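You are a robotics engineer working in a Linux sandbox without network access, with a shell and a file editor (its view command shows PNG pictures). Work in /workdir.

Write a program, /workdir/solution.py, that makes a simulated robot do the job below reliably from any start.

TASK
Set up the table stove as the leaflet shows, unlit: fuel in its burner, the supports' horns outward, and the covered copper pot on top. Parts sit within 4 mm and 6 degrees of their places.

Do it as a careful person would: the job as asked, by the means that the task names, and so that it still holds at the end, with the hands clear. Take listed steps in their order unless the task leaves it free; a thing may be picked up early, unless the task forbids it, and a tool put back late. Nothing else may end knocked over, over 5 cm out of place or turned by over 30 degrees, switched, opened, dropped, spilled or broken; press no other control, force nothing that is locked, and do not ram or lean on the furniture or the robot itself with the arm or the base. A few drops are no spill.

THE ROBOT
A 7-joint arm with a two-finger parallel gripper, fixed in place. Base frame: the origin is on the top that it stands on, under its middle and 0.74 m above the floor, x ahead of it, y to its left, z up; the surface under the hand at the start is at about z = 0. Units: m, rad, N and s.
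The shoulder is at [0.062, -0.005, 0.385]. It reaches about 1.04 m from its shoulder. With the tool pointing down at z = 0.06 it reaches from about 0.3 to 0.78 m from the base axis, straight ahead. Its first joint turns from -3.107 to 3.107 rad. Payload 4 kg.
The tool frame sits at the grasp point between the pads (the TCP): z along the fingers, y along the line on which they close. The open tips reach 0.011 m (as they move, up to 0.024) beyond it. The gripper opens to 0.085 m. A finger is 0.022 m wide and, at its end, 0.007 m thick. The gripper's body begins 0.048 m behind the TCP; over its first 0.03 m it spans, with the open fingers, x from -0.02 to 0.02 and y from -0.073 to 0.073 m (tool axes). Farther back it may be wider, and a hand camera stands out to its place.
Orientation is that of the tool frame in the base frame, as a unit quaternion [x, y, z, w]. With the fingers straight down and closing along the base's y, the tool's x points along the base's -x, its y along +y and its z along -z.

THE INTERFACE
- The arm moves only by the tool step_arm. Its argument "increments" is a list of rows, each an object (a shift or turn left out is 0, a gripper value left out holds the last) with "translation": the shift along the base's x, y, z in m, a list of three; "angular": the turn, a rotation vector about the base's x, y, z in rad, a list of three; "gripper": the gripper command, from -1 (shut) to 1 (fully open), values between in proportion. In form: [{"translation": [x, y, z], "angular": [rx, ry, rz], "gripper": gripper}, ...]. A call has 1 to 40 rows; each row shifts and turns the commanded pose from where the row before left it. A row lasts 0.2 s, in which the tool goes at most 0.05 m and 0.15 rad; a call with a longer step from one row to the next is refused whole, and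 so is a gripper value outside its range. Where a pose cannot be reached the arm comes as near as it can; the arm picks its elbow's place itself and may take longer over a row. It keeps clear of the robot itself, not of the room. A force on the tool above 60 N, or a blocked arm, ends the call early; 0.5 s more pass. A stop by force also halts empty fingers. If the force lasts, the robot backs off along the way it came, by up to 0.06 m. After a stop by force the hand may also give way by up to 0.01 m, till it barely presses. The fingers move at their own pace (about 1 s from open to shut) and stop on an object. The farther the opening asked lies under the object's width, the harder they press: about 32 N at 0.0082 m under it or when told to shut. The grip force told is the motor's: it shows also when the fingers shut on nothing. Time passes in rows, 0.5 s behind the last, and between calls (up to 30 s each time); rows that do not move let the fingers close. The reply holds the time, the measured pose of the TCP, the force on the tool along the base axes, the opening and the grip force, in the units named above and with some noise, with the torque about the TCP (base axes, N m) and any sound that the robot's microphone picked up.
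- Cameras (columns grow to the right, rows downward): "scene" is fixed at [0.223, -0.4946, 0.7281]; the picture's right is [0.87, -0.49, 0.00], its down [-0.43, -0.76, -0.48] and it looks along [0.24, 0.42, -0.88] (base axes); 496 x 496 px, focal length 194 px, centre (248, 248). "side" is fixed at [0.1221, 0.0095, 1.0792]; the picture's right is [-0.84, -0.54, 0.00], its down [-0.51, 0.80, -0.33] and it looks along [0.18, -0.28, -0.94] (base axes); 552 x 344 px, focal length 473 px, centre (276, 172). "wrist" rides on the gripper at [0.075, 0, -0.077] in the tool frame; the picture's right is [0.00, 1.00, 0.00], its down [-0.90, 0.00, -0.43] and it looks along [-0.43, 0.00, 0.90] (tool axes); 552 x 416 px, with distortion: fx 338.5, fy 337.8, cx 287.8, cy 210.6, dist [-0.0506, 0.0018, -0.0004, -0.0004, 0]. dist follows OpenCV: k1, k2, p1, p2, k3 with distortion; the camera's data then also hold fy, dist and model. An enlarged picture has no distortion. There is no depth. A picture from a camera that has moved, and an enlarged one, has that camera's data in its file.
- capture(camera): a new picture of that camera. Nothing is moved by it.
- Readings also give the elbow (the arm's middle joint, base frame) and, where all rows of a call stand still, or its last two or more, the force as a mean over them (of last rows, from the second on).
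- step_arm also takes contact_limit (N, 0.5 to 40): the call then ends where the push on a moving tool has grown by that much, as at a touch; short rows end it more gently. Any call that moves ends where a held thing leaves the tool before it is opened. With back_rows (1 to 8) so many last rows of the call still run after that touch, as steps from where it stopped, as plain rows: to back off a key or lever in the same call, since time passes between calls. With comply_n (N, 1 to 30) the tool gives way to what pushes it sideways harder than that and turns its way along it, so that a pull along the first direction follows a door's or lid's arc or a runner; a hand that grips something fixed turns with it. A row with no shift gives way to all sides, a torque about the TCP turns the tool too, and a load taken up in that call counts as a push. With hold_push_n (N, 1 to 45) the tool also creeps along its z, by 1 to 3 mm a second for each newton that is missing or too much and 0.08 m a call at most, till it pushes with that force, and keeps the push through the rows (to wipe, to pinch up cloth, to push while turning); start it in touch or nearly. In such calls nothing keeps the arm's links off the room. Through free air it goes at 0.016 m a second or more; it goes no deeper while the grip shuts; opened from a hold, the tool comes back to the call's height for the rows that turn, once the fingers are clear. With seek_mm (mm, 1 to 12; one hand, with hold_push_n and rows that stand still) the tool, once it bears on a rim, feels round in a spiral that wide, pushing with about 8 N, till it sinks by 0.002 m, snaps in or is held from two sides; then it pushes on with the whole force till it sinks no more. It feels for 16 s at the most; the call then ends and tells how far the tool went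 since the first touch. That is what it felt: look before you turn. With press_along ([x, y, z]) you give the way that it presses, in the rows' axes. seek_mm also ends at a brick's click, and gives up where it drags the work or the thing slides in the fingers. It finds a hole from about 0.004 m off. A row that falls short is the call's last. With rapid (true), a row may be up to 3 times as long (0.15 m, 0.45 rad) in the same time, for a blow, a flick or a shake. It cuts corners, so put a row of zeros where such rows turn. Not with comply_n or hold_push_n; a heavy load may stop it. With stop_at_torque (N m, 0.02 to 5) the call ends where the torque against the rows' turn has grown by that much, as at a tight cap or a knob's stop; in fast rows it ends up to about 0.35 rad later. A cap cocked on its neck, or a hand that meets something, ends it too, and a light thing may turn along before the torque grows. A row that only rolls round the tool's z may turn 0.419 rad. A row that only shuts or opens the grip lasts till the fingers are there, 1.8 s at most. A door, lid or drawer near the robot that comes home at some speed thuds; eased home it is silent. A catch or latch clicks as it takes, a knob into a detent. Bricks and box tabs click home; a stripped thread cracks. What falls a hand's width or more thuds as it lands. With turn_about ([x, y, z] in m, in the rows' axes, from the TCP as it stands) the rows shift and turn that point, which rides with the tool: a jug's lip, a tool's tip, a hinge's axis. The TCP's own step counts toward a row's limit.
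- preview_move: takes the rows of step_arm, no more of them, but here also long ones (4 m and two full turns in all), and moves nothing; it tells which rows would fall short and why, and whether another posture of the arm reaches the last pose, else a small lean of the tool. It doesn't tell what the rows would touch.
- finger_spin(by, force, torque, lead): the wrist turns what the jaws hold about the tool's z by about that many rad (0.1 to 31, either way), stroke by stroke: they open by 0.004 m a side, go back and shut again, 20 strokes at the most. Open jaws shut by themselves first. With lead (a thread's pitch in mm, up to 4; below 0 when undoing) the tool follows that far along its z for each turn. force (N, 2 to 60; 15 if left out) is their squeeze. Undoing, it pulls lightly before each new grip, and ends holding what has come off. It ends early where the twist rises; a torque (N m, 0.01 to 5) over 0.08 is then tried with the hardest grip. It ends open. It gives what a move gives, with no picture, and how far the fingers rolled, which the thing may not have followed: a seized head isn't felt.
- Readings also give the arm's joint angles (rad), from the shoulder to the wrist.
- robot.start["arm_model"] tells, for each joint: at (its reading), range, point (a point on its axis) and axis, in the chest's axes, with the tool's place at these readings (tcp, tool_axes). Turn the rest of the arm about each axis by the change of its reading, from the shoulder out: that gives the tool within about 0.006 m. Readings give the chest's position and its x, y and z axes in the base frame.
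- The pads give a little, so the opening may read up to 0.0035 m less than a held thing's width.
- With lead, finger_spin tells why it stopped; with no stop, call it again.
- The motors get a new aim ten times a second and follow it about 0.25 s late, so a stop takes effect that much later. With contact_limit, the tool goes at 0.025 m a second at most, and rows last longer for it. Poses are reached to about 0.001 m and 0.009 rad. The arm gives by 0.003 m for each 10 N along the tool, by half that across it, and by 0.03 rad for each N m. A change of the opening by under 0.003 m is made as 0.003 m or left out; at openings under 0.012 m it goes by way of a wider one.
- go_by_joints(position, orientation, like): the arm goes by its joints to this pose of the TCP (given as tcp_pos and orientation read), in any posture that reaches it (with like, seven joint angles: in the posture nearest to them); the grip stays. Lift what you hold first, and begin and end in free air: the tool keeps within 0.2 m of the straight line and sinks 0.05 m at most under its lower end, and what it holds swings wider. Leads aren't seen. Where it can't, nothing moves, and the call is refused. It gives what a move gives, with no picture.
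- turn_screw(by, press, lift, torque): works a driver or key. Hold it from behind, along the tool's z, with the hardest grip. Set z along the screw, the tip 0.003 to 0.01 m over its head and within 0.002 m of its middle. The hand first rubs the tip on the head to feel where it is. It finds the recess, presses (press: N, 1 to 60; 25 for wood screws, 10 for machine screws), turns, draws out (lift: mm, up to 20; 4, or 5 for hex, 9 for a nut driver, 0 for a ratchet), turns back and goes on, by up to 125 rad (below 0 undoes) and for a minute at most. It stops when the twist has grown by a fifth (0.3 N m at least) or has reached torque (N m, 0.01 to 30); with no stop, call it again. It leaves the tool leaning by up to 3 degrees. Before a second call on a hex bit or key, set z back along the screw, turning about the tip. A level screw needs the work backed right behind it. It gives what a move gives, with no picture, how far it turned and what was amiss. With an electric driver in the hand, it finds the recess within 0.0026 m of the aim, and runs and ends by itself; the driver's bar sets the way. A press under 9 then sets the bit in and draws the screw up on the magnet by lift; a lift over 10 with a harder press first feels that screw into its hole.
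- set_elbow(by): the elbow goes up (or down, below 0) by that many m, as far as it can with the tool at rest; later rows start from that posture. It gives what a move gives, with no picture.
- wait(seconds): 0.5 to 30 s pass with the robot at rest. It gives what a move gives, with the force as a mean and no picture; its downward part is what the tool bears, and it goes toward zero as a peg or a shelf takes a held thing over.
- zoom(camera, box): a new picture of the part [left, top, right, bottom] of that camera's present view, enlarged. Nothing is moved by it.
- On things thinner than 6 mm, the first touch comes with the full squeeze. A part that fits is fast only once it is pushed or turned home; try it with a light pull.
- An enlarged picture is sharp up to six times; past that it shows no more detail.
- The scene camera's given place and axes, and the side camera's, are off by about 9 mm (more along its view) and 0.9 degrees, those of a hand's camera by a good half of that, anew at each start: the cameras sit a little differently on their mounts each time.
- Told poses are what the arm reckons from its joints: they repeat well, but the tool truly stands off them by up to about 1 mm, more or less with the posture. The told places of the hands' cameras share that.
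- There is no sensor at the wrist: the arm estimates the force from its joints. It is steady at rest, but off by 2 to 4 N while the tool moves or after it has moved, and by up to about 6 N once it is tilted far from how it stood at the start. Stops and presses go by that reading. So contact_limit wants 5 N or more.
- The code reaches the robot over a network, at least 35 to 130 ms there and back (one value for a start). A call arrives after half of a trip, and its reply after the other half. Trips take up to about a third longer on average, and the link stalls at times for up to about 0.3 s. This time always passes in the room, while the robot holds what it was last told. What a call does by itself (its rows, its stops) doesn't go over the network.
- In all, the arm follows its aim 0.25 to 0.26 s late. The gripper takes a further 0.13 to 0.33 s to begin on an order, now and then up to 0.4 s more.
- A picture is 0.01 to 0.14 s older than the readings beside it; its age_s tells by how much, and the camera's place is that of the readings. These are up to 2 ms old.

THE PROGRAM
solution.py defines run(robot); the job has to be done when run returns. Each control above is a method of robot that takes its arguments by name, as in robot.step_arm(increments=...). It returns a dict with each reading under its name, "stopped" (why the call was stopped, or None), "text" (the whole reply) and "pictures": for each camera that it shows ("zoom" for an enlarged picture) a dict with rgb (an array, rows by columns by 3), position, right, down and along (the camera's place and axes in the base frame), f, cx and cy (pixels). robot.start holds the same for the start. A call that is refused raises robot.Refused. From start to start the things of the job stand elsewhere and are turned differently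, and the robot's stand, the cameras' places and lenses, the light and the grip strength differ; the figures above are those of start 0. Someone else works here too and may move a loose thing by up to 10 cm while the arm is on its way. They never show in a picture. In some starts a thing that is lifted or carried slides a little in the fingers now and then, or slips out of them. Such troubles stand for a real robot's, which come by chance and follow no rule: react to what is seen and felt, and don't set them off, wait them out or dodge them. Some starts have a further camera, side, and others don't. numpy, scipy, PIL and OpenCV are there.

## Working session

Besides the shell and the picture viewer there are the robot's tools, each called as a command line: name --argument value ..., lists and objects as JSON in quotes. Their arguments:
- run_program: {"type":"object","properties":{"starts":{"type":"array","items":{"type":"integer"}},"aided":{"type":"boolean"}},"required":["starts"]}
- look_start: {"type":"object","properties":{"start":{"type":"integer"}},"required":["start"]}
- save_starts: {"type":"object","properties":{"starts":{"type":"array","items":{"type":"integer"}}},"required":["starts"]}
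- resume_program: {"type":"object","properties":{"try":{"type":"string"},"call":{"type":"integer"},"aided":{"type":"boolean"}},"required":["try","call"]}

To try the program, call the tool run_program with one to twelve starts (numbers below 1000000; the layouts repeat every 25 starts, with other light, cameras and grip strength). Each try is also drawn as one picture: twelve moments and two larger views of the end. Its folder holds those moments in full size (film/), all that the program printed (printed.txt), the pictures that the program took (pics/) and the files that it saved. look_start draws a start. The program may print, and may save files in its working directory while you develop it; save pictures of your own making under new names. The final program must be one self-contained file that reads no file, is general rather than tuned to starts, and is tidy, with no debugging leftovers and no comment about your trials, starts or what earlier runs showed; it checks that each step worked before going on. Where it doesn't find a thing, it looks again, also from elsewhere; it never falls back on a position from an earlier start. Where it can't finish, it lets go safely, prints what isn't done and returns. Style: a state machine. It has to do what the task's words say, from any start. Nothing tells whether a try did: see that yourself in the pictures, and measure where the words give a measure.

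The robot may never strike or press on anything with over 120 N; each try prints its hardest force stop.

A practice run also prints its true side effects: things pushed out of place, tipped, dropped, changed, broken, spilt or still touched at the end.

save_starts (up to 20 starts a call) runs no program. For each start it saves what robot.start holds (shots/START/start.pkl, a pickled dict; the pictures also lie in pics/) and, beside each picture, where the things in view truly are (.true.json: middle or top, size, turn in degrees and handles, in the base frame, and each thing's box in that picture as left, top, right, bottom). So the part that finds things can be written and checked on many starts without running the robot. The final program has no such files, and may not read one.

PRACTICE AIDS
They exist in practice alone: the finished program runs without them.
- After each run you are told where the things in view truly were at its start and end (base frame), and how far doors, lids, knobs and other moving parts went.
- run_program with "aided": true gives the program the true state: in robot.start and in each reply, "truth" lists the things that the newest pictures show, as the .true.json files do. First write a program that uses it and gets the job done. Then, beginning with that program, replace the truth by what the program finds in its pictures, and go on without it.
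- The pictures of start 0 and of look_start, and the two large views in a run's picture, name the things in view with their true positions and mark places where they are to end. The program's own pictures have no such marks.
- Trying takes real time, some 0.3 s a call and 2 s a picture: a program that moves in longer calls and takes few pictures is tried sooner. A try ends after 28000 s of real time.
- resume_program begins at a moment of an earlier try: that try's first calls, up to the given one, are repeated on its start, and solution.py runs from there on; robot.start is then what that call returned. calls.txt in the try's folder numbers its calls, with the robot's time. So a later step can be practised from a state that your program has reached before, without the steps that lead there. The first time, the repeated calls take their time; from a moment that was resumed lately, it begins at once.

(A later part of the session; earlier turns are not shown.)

View /workdir/v/a.png

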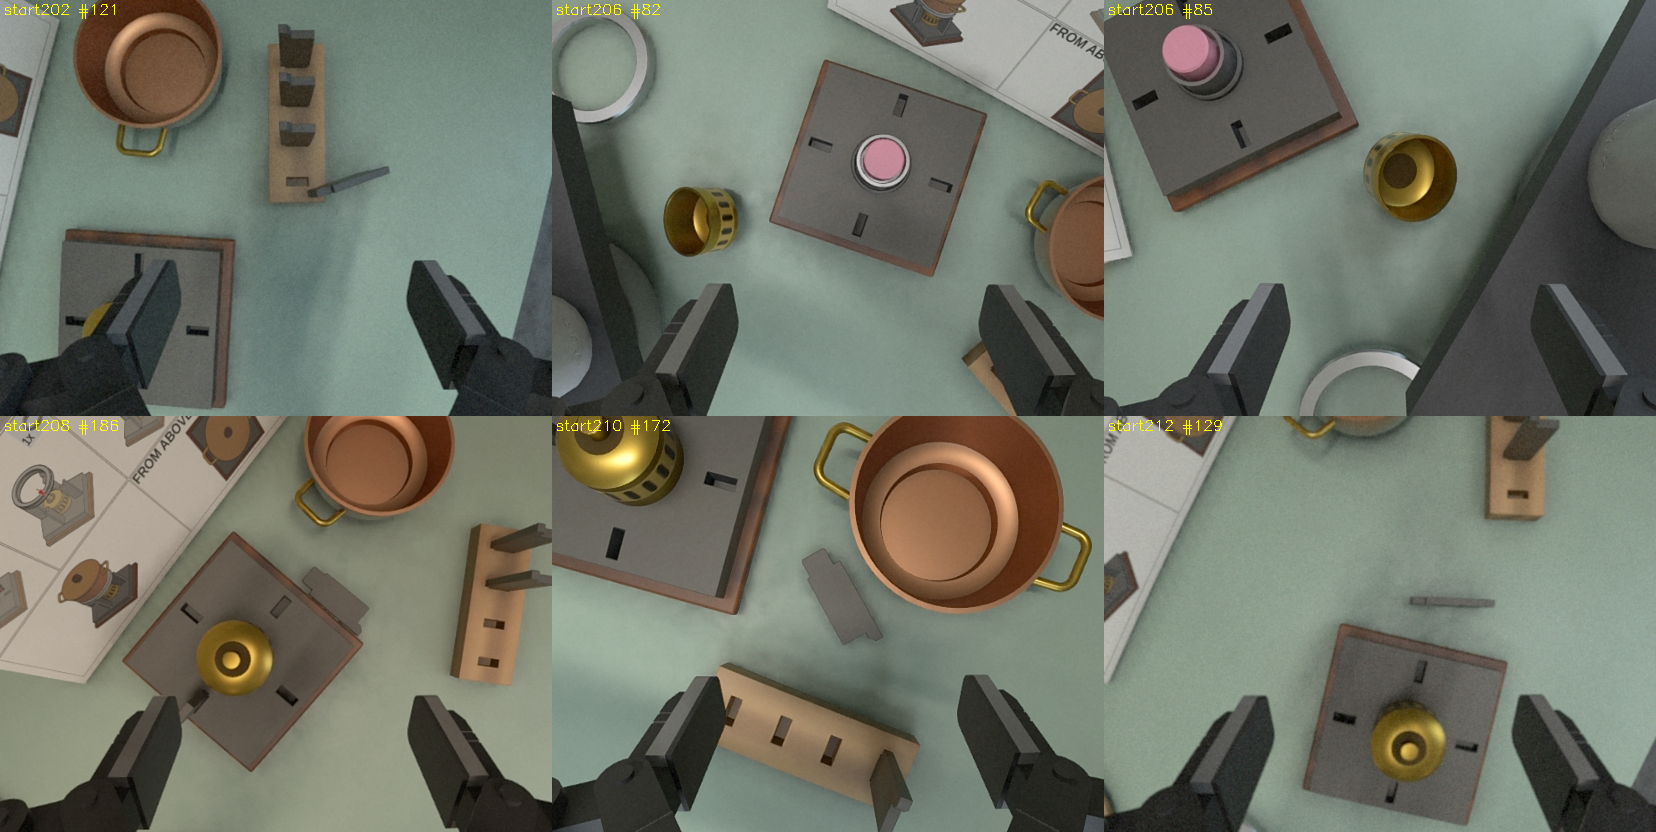

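```bash
cd /workdir && wc -l src/*.py && cat src/a_geometry.py src/b_parts.py
```

```text
  275 src/a_geometry.py
   62 src/b_parts.py
  135 src/c_hand.py
  402 src/d_vision.py
  170 src/e_plan.py
  508 src/f_job.py
 1552 total
"""Sets up the table stove: fuel cup, fuel, flame spreader, supports, trivet ring, pot and lid.

Parts are found by fitting their known shapes to the wrist camera's pictures, on the table, in the
hand and in place. Lengths are in mm, angles in rad, and poses are 4 x 4 matrices in the base frame.
"""
import copy
import dataclasses
import functools
import itertools
import operator

import cv2
import numpy as np
from scipy.spatial.transform import Rotation

DEG = np.pi / 180
first = operator.itemgetter(0)


# ---------------------------------------------------------------- poses

def at(x=0.0, y=0.0, z=0.0):
    pose = np.eye(4)
    pose[:3, 3] = x, y, z
    return pose


def turn(x=0.0, y=0.0, z=0.0):
    pose = np.eye(4)
    pose[:3, :3] = cv2.Rodrigues(np.array([x, y, z], float))[0]
    return pose


def offset(six):
    return at(*six[:3]) @ turn(*six[3:])


def inverse(pose):
    back = np.eye(4)
    back[:3, :3] = pose[:3, :3].T
    back[:3, 3] = -pose[:3, 3] @ pose[:3, :3]
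    return back


def apply(pose, points):
    return points @ pose[:3, :3].T + pose[:3, 3]


def rotation_of(pose):
    return Rotation.from_matrix(pose[:3, :3]).as_rotvec()


def heading(pose):
    return np.arctan2(pose[1, 0], pose[0, 0])


def turned_like(pose, model):
    """The pose, turned by quarter turns about its z to face as nearly as it can like the model."""
    return pose @ turn(z=np.round((heading(model) - heading(pose)) / (np.pi / 2)) * np.pi / 2)


def length(vectors):
    return np.linalg.norm(vectors, axis=-1)


def unit(vectors):
    return vectors / np.maximum(length(vectors), 1e-9)[..., None]


def wrap(angle):
    return (angle + np.pi) % (2 * np.pi) - np.pi


def alike(a, b, distance, angle):
    return length(a[:3, 3] - b[:3, 3]) < distance and length(rotation_of(a @ inverse(b))) < angle


def between(a, b):
    return np.arccos(np.clip(a @ b, -1, 1))


# ---------------------------------------------------------------- shapes

def segment(a, b, step):
    """Points along a straight edge, each with the piece of the edge that it stands for."""
    a, b = np.asarray(a, float), np.asarray(b, float)
    count = max(int(length(b - a) / step), 1)
    points = a + np.outer((np.arange(count) + 1) / (count + 1), b - a)
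    return np.hstack([points, np.tile((b - a) / (count + 1), (count, 1))])


def circle(radius, z, step):
    angle = np.linspace(0, 2 * np.pi, max(int(2 * np.pi * radius / step), 8), endpoint=False)
    cos, sin, zero = np.cos(angle), np.sin(angle), 0 * angle
    arc = 2 * np.pi * radius / len(angle)
    return np.stack([radius * cos, radius * sin, z + zero, -arc * sin, arc * cos, zero], 1)


def carry_edges(pose, edges):
    return np.hstack([apply(pose, edges[:, :3]), edges[:, 3:] @ pose[:3, :3].T])


class Solid:
    """A body of one material, made from a flat outline."""

    def __init__(self, material, outline):
        self.material = material
        self.outline = np.array(outline, float)
        self.low, self.high = self.outline.min(0) - 4, self.outline.max(0) + 4
        self.cell = max(0.2, (self.high - self.low).max() / 500)
        grid = np.stack(np.meshgrid(*(np.arange(a, b + self.cell, self.cell)
                                      for a, b in zip(self.low, self.high)), indexing='ij'), -1)
        nearest, inside = np.inf, False
        for a, b in self.sides():
            along = np.clip((grid - a) @ (b - a) / ((b - a) @ (b - a)), 0, 1)
            if self.is_face(a, b):
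                nearest = np.minimum(nearest, length(grid - a - along[..., None] * (b - a)))
            if a[1] != b[1]:
                crossing = a[0] + (grid[..., 1] - a[1]) * (b[0] - a[0]) / (b[1] - a[1])
                inside = inside ^ (((a[1] > grid[..., 1]) != (b[1] > grid[..., 1])) & (grid[..., 0] < crossing))
        self.field = np.where(inside, -nearest, nearest)

    def sides(self):
        return zip(self.outline, np.roll(self.outline, -1, 0))

    def is_face(self, a, b):
        return True

    def flat_distance(self, u, v):
        near_u, near_v = np.clip(u, self.low[0], self.high[0]), np.clip(v, self.low[1], self.high[1])
        inner = self.field[((near_u - self.low[0]) / self.cell + 0.5).astype(int),
                           ((near_v - self.low[1]) / self.cell + 0.5).astype(int)]
        return inner + np.hypot(u - near_u, v - near_v)


class Turned(Solid):
    """An outline (radius, z), anticlockwise, turned round z.

    Of its corners, the `rims` show as edges from any side, the `soft` ones only against what lies behind them.
    """

    def __init__(self, material, outline, rims=(), soft=()):
        super().__init__(material, outline)
        self.rims, self.soft = rims, soft

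    def is_face(self, a, b):
        return a[0] > 0 or b[0] > 0

    def distance(self, points):
        return self.flat_distance(np.maximum(np.hypot(points[..., 0], points[..., 1]), 0.2), points[..., 2])

    def skin(self, step):
        return np.vstack([circle(r, z, step)[:, :3] for a, b in self.sides() if self.is_face(a, b)
                          for r, z in segment(a, b, step)[:, :2]])

    def corners(self, step):
        return np.vstack([circle(r, z, step)[:, :3] for r, z in self.outline if r > 0])

    def edges(self, eye, step):
        found = [circle(*self.outline[k], step) for k in self.rims]
        for k in self.soft:
            rim, (radius, z) = circle(*self.outline[k], step), self.outline[k]
            sight = np.stack([z - eye[2] + 0 * rim[:, 0], rim[:, :2] @ eye[:2] / radius - radius], 1)
            found.append(rim[(sight @ np.diff(self.outline[k - 1:k + 2], axis=0).T).prod(1) < 0])
        for a, b in self.sides():
            if b[1] - a[1] > 5:
                grazing = (a[0] + (b[0] - a[0]) / (b[1] - a[1]) * (eye[2] - a[1])) / (np.hypot(*eye[:2]) + 1e-6)
                for side in (-1, 1) if abs(grazing) < 0.95 else ():
                    swing = turn(z=np.arctan2(eye[1], eye[0]) + side * np.arccos(grazing))
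                    found.append(segment(*apply(swing, np.array([[a[0], 0, a[1]], [b[0], 0, b[1]]])), step))
        return np.vstack(found or [np.zeros((0, 6))])


class Slab(Solid):
    """An outline (x, z) drawn out along y, between the two ends."""

    def __init__(self, material, outline, ends):
        super().__init__(material, outline)
        self.ends = ends

    def distance(self, points):
        flat = self.flat_distance(points[..., 0], points[..., 2])
        across = np.maximum(self.ends[0] - points[..., 1], points[..., 1] - self.ends[1])
        return np.hypot(np.maximum(flat, 0), np.maximum(across, 0)) + np.minimum(np.maximum(flat, across), 0)

    def skin(self, step):
        rim = np.vstack([segment(a, b, step)[:, :2] for a, b in self.sides()])
        face = np.array(list(itertools.product(*(segment([a], [b], step)[:, 0]
                                                 for a, b in zip(self.outline.min(0), self.outline.max(0))))))
        face = face[self.flat_distance(*face.T) < -1]
        return np.vstack([np.insert(rim, 1, y, 1) for y in segment(self.ends[:1], self.ends[1:], step)[:, 0]]
                         + [np.insert(face, 1, y, 1) for y in self.ends])

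    def corners(self, step):
        return np.vstack([self.edges(None, step)[:, :3]] + [np.insert(self.outline, 1, y, 1) for y in self.ends])

    def edges(self, eye, step):
        found = []
        for a, b in self.sides():
            found.append(segment(*(np.insert(a, 1, y) for y in self.ends), step))
            found += [segment(np.insert(a, 1, y), np.insert(b, 1, y), step) for y in self.ends]
        return np.vstack(found)


def box(material, x, y, z):
    return Slab(material, [(x[0], z[0]), (x[1], z[0]), (x[1], z[1]), (x[0], z[1])], y)


class Moved:
    """A solid at another pose."""

    def __init__(self, solid, pose):
        self.solid, self.pose, self.back, self.material = solid, pose, inverse(pose), solid.material

    def distance(self, points):
        return self.solid.distance(apply(self.back, points))

    def skin(self, step):
        return apply(self.pose, self.solid.skin(step))

    def corners(self, step):
        return apply(self.pose, self.solid.corners(step))

    def edges(self, eye, step):
        return carry_edges(self.pose, self.solid.edges(apply(self.back, eye), step))


class Shape:
    """Solids that make up one thing, and the corners of the holes in its top. Its origin is under its middle.

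    It looks the same again after a turn by `period` about its z; a round shape has the period 0.
    """

    def __init__(self, name, period, solids, holes=()):
        self.name, self.period, self.solids, self.holes = name, period, solids, holes
        self.material = solids[0].material
        self.corners = np.vstack([solid.corners(6) for solid in solids])
        self.outline = self.corners[::max(len(self.corners) // 60, 1)]
        self.height = self.corners[:, 2].max()
        self.radius = length(self.corners[:, :2]).max()
        self.middle = np.array([0, 0, self.height / 2])
        self.reach = length(self.corners - self.middle).max()
        self.skins = [(solid.material, solid.skin(self.reach / 8)) for solid in solids]

    def plus(self, other, pose):
        return Shape(self.name, 2 * np.pi, self.solids + [Moved(solid, pose) for solid in other.solids], self.holes)

    def distance(self, points):
        return np.min([solid.distance(points) for solid in self.solids], 0)

    def edges(self, eye, step):
        return np.vstack([solid.edges(eye, step) for solid in self.solids]
                         + [segment(hole[k - 1], hole[k], step) for hole in self.holes for k in range(4)])


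class Thing:
    """A shape and where it is."""

    def __init__(self, shape, pose):
        self.shape, self.pose = shape, pose

    @property
    def middle(self):
        return apply(self.pose, self.shape.middle)

    @property
    def corners(self):
        return apply(self.pose, self.shape.corners)

    @property
    def bottom(self):
        return self.corners[:, 2].min()

    def distance(self, points):
        return self.shape.distance(apply(inverse(self.pose), points))


# ---------------------------------------------------------------- the kit

PLATE_TOP, RACK_TOP = 33.8, 22.0
RACK_SLOTS = [at(1, y, 6.5) for y in (-63, -21, 21, 63)]
STOVE_SLOTS = [turn(z=k * np.pi / 2) @ at(66, 0, 18.3) for k in range(4)]


def openings(slots):
    return [apply(slot, np.array([(-13, -5, 15.5), (11, -5, 15.5), (11, 5, 15.5), (-13, 5, 15.5)])) for slot in slots]


def pot_handles():
    half = [(99.2, -17.3), (71, -20), (71, -25), (100.2, -22.3), (104.2, -18.3)]
    wire = Slab('brass', half + [(x, -y) for x, y in reversed(half)], (-0.5, 0.5))
    return [Moved(wire, at(z=45.3) @ turn(z=side) @ turn(x=np.pi / 2)) for side in (0, np.pi)]


BASE = Shape('stove base', np.pi / 2, [
    box('iron', (-83.5, 83.5), (-83.5, 83.5), (11.6, PLATE_TOP)),
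    box('walnut', (-95, 95), (-95, 95), (1.3, 11.6)),
    Turned('iron', [(27.4, PLATE_TOP), (31, PLATE_TOP), (31, 39.6), (27.4, 39.6)], (2, 3))], openings(STOVE_SLOTS))
CUP = Shape('fuel cup', 0, [
    Turned('steel', [(0, 0), (25, 0), (25, 24), (22, 24), (22, 9.3), (0, 9.3)], (1, 2, 3))])
BLOCK = Shape('fuel block', 0, [
    Turned('pink', [(0, 0), (17.3, 0), (18.3, 1), (18.3, 25.3), (17.2, 27), (0, 27)], (2, 3))])
SPREADER = Shape('flame spreader', 0, [
    Turned('brass', [(32, 0), (35, 0), (35, 36), (16.1, 43.3), (7.4, 43.3), (7.4, 52), (0, 52), (0, 41), (16, 41),
                     (32, 34)], (1, 2, 3, 5))])
SUPPORT = Shape('pot support', 2 * np.pi, [
    Slab('iron', [(-11.65, 0), (9.65, 0), (9.65, 16.9), (15.8, 16.9), (15.6, 88), (9.7, 88), (5.7, 83), (5.7, 78),
                  (-15.5, 78), (-14.6, 16.9), (-11.65, 16.9)], (-3.55, 3.55))])
RING = Shape('trivet ring', 0, [
    Turned('steel', [(54, 0), (69.9, 0), (69.9, 11.6), (67.95, 14), (55.2, 14), (54, 12.8)], (2, 3, 4))])
POT = Shape('copper pot', np.pi, [
    Turned('copper', [(0, 0), (52, 0), (52, 9), (61, 9), (66.5, 14), (74.4, 56), (70.7, 56), (62.8, 17), (48.2, 11.6),
                      (46.3, 3.8), (0, 3.8)], (5, 6, 7, 8, 9)),
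    *pot_handles()])
LID = Shape('wooden pot lid', 0, [
    Turned('beech', [(0, 0), (67, 0), (67, 6.3), (75.2, 6.3), (75.2, 13.6), (0, 13.6)], soft=(3, 4)),
    Turned('walnut', [(0, 13.6), (11, 13.6), (14.7, 21.9), (14.7, 31.8), (13.5, 34), (0, 34)], (4,), soft=(2, 3))])
LEAFLET = Shape('leaflet', 2 * np.pi, [Slab('paper', [(-96.5, 0), (96, 0), (55, 265)], (-210, 210))])
RACK = Shape('support holder', np.pi, [box('beech', (-30, 30), (-85, 85), (0.7, RACK_TOP))], openings(RACK_SLOTS))
STAND = Shape('robot stand', 2 * np.pi, [
    box('iron', (-90, 122), (-150, 216), (67, 102)), Turned('iron', [(0, 0), (122, 0), (122, 67), (0, 67)])])
POST = Shape('post', 0, [Turned('iron', [(0, 0), (45, 0), (45, 600), (0, 600)])])
WALL = Shape('wall', 2 * np.pi, [box('paper', (95, 400), (-1500, 1500), (0, 1200))])


def rack_with(slots):
    shape = RACK
    for slot in slots:
        shape = shape.plus(SUPPORT, slot)
    return shape


def rests(shape, ground):
    """The poses in which a part may come to rest on level ground."""
    turns = {SUPPORT: (90, -90), CUP: (0, 90, 180), BLOCK: (0, 90), SPREADER: (0, 90)}.get(shape, (0,))
    tipped = [turn(x=angle * DEG) for angle in turns]
    return [at(z=ground - apply(pose, shape.corners)[:, 2].min()) @ pose for pose in tipped]
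```

```bash
cd /workdir && cat src/c_hand.py && cat build.sh devtail.py && cat s1.log | tail -5; ls snaps | head -50
```

```text
# ---------------------------------------------------------------- the arm and its hand

OPEN = 85.0
SHOULDER_POINT, UPPER_ARM, FOREARM, WRIST_TO_TOOL = np.array([60.0, 0, 385]), 420.8, 314.3, 309.5
JOINT_LOW = np.array([-2.6, 0.03, -1.5, 0.3, -2.0, 0.2, -2.9])
JOINT_HIGH = np.array([1.6, 2.1, 1.5, 2.5, 2.0, 2.0, 2.9])
HAND_BOXES = np.array([[(-38, -38, -98), (38, 38, -70)], [(-55, -25, -115), (-30, 25, -70)],
                       [(40, -23, -115), (104, 23, -70)], [(30, -48, -165), (86, 48, -118)]])


def tip_reach(width):
    """How far the finger tips stand beyond the tool's point at this opening."""
    return -32.6 + np.sqrt(57.1 ** 2 - (width / 2 - 5.6) ** 2)


def finger_boxes(width):
    """The finger on the +y side as boxes (low corner, high corner) in the tool frame."""
    pad, tip = width / 2, tip_reach(width)
    return np.array([[(-11, pad, tip - 37.5), (11, pad + 7, tip)],
                     [(-8, pad + 7, tip - 40), (8, pad + 13, tip - 6)],
                     [(-19.5, pad, tip - 60), (19.5, pad + 33, tip - 43)],
                     [(-19.5, 0, -98), (19.5, 63 + 10 * width / OPEN, -48)]])


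def finger_distance(points, width):
    mirrored = np.stack([points[..., 0], np.abs(points[..., 1]), points[..., 2]], -1)
    return np.min([np.maximum(low - mirrored, mirrored - high).max(-1) for low, high in finger_boxes(width)], 0)


def box_points(low, high, step):
    axes = [np.linspace(a, b, int((b - a) / step) + 2) for a, b in zip(low, high)]
    points = np.array(list(itertools.product(*axes)))
    return points[((points == low) | (points == high)).any(1)]


@functools.lru_cache(maxsize=None)
def hand_points(width):
    """Points on the hand's and the wrist's surface in the tool frame, at an opening in whole mm."""
    finger = np.vstack([box_points(low, high, step) for (low, high), step in zip(finger_boxes(width), (6, 9, 14, 20))])
    body = [box_points(low, high, 22) for low, high in HAND_BOXES]
    wrist = [circle(48, -z, 25)[:, :3] for z in range(95, 360, 33)]
    return np.vstack([finger, finger * [1, -1, 1], *body, *wrist])


def facing(yaw, tilt=0.0):
    """The tool pointing down with its camera toward `yaw`; a tilt swings the fingers toward the camera's side."""
    return turn(z=yaw) @ turn(y=-tilt) @ turn(x=np.pi)


def azimuth(point):
    return np.arctan2(point[1] - SHOULDER_POINT[1], point[0] - SHOULDER_POINT[0])


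def around_arm(radius, angle):
    return np.array([SHOULDER_POINT[0] + radius * np.cos(angle), SHOULDER_POINT[1] + radius * np.sin(angle), 0])


def tool_pose(joints):
    elbow = at(*SHOULDER_POINT) @ turn(z=joints[0]) @ turn(y=joints[1]) @ turn(z=-joints[2]) @ at(z=UPPER_ARM)
    wrist = elbow @ turn(y=joints[3]) @ at(z=FOREARM) @ turn(z=-joints[4]) @ turn(y=joints[5])
    return wrist @ turn(z=np.pi - joints[6]) @ at(z=WRIST_TO_TOOL)


def postures(pose):
    """Joint angles that give the tool this pose, those with the elbow highest first."""
    span = pose[:3, 3] - WRIST_TO_TOOL * pose[:3, 2] - SHOULDER_POINT
    far, line = length(span), unit(span)
    bend = np.arccos(np.clip((far ** 2 - UPPER_ARM ** 2 - FOREARM ** 2) / (2 * UPPER_ARM * FOREARM), -1, 1))
    if not JOINT_LOW[3] <= bend <= JOINT_HIGH[3]:
        return
    rise = np.arccos((far ** 2 + UPPER_ARM ** 2 - FOREARM ** 2) / (2 * far * UPPER_ARM))
    up = unit(np.array([0, 0, 1]) - line * line[2])
    side = np.cross(line, up)
    for swivel in (0, 0.2, -0.2, 0.45, -0.45):
        upper = line * np.cos(rise) + np.sin(rise) * (up * np.cos(swivel) + side * np.sin(swivel))
        pan, second = np.arctan2(upper[1], upper[0]), np.arccos(upper[2])
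        axes = turn(z=pan) @ turn(y=second)
        fore = (span - UPPER_ARM * upper) @ axes[:3, :3]
        third = -np.arctan2(fore[1], fore[0])
        rest = (axes @ turn(z=-third) @ turn(y=bend)).T @ pose
        fifth, sixth = -np.arctan2(rest[1, 2], rest[0, 2]), np.arccos(np.clip(rest[2, 2], -1, 1))
        seventh = wrap(np.pi - heading((turn(z=-fifth) @ turn(y=sixth)).T @ rest))
        joints = np.array([pan, second, third, bend, fifth, sixth, seventh])
        if (JOINT_LOW <= joints).all() and (joints <= JOINT_HIGH).all():
            yield joints


def posture(pose):
    return next(postures(pose), None)


class Trouble(Exception):
    """Something didn't go as planned."""


class Arm:
    """The robot's controls in mm and poses, with its latest readings."""

    def __init__(self, robot):
        self.robot = robot
        self.note(robot.start)

    def note(self, reply):
        self.pose = at(*np.multiply(reply['tcp_pos'], 1000)) @ turn(*Rotation.from_quat(reply['orientation']).as_rotvec())
        self.joints = np.array(reply['joint angles'])
        self.width, self.squeeze = 1000 * reply['width'], reply['gripper_force']
        self.stopped = reply.get('stopped')

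    def swing(self, goal):
        """Goes to a pose by the joints."""
        for joints in postures(goal):
            try:
                self.note(self.robot.go_by_joints(position=(goal[:3, 3] / 1000).tolist(), like=joints.tolist(),
                                                  orientation=Rotation.from_matrix(goal[:3, :3]).as_quat().tolist()))
            except self.robot.Refused:
                continue
            if self.stopped:
                raise Trouble(self.stopped)
            return
        raise Trouble('the arm finds no way there')

    def slide(self, goal, pace=15.0, **feeling):
        """Goes straight to a pose, by at most `pace` in a row."""
        shift, swing = goal[:3, 3] - self.pose[:3, 3], rotation_of(goal @ inverse(self.pose))
        count = min(int(max(length(shift) / pace, length(swing) / 0.06)) + 1, 40)
        row = {'translation': (shift / count / 1000).tolist(), 'angular': (swing / count).tolist()}
        self.note(self.robot.step_arm(increments=[row] * count, **feeling))

    def grip(self, width):
        self.note(self.robot.step_arm(increments=[{'gripper': float(np.clip(2 * width / OPEN - 1, -1, 1))}]))

    def picture(self, camera):
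        return self.robot.capture(camera=camera)['pictures'][camera]
#!/bin/bash
# build.sh [dev]: joins src/*.py into prog.py (for offline tests) and solution.py
cd /workdir; cat src/*.py > prog.py
if [ "$1" = dev ]; then cat prog.py devtail.py > solution.py; elif [ "$1" = final ]; then cp prog.py solution.py; fi


# ---- dev logging
import pickle, time, traceback
class Tap:
    def __init__(s, robot): s._r=robot; s.start=robot.start; s.Refused=robot.Refused; s.log=[('start',{},robot.start)]
    def __getattr__(s,name):
        f=getattr(s._r,name)
        def call(**kw):
            try: r=f(**kw)
            except s.Refused as e:
                s.log.append((name,kw,str(e))); print('#%d REFUSED'%(len(s.log)-1),name,str(e)[:80],np.round(kw.get('like',0),2)); raise
            s.log.append((name,kw,r))
            if r.get('stopped'): (print if 'changed by as much' not in r['stopped'] else lambda *a:NOTES.append(a[0]+' touch '+str(r['force'])))('#%d'%(len(s.log)-1),name,'stopped:',r['stopped'][:150],r['width'])
            return r
        return call
def run(robot):
    np.set_printoptions(precision=2,suppress=True,linewidth=200)
    t=Tap(robot); w=time.time()
    try:
        hooks(t)
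        Job(t).run()
    except Exception: traceback.print_exc(file=__import__('sys').stdout)
    finally:
        pickle.dump(t.log,open('log.pkl','wb')); open('notes.txt','w').write('\n'.join(x for i,x in enumerate(NOTES) if not i or x!=NOTES[i-1])); print('calls',len(t.log),'t',[e[2]['t'] for e in t.log if isinstance(e[2],dict) and 't' in e[2]][-1],'wall %.0f'%(time.time()-w))
def hooks(t):
    def wrapm(name,after):
        f=getattr(Job,name)
        def g(self,*a,**k):
            before=dict(self.__dict__)
            try: r=None; r=f(self,*a,**k); return r
            finally:
                try: after(self,before,r,*a)
                except Exception as e: print('hook',name,repr(e))
        g.__name__=name; setattr(Job,name,g)
    def six(T): return np.r_[T[:3,3],rotation_of(T)/DEG].round(1).tolist()
    def n(): return '#%d'%(len(t.log)-1)
    def mh(s,b,r,view):
        P=at(z=15); d=inverse(P)@s.hold@inverse(b['hold'])@P
        note(n(),'hold',six(d),'q %.2f w %.1f kept %.2f slid %.2f'%(r,s.arm.width,*fit_held.log[:2]))
    def note(*a): t.notes.append(' '.join(str(x) for x in a))
    t.notes=NOTES
    wrapm('measure_hold',mh)
    wrapm('see_stove',lambda s,b,r,view:note('   stove',six(inverse(s.stove.pose)@r),'q %.2f'%view.edge_match(Thing(s.stove.shape,r),s.others(s.stove))))
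    wrapm('height_over',lambda s,b,r,T:note(n(),'at',six(inverse(T)@s.arm.pose@s.hold)))
    wrapm('check',lambda s,b,r:note(n(),'check',six(s.debug[0]),np.round(np.hstack(s.debug[1:]),2)))
    wrapm('pick',lambda s,b,r:note(n(),'picked',s.step.shape.name,round(s.debug[0],2),six(s.debug[1])) if r else 0)
    wrapm('measure',lambda s,b,r:print('camera',six(inverse(b['camera'])@s.camera),'found',len(s.movables())))
    wrapm('find',lambda s,b,r:print(n(),'found',['%.2f %d %d %d up %.2f'%(q,*x.middle,x.pose[2,2]) for q,x in sorted(s.debug,key=first)[::-1][:2]],r.__name__) if r else 0)
    rng=np.random.default_rng(int(t.start['pictures']['wrist']['rgb'].sum()))
    todo={k for k,p in DROPS.items() if rng.random()<p}
    travel=Job.travel
    def dropping(s,goal):
        k=10-len(s.steps)
        if s.hold is None or k not in todo: return travel(s,goal)
        todo.discard(k); f=rng.uniform(0.05,1)
        route=[s.arm.pose]+plan_route(s.arm,goal,s.tool_points(),s.things(),72)
        d=np.r_[0,np.cumsum([length((a-b)[:3,3]) for a,b in zip(route,route[1:])])]; j=np.searchsorted(d,f*d[-1]); u=(f*d[-1]-d[j-1])/(d[j]-d[j-1])
        for p in route[1:j]: s.arm.swing(p)
        a,b=(s.arm.joints if j==1 else posture(route[j-1])),posture(route[j]); s.arm.swing(tool_pose(a+u*(b-a)))
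        print(n(),'PRACTICE DROP',s.step.shape.name,six(inverse(s.stove.pose)@s.arm.pose@s.hold)[:3])
        s.arm.grip(min(s.step.width+14,OPEN)); s.mind_grip()
    Job.travel=dropping
DROPS={0:.3,1:.4,2:.3,3:.6,4:.5,5:.5,6:.5,7:.4,8:.3,9:.4}
NOTES=[]
_print=print
def print(*a,**k):
    NOTES.append(' '.join(str(x) for x in a))
    if not str(a[0]).endswith('in place'): _print(*a,**k)
013_start14.pkl
013_start22.pkl
013_start4.pkl
013_start5.pkl
013_start6.pkl
014_start101.pkl
014_start103.pkl
014_start107.pkl
014_start108.pkl
014_start109.pkl
014_start11.pkl
014_start110.pkl
014_start112.pkl
014_start113.pkl
014_start115.pkl
014_start116.pkl
014_start14.pkl
015_start0.pkl
015_start103.pkl
015_start107.pkl
015_start109.pkl
015_start11.pkl
015_start17.pkl
015_start18.pkl
015_start19.pkl
015_start20.pkl
015_start21.pkl
015_start23.pkl
015_start24.pkl
016_start201.pkl
016_start204.pkl
016_start205.pkl
```

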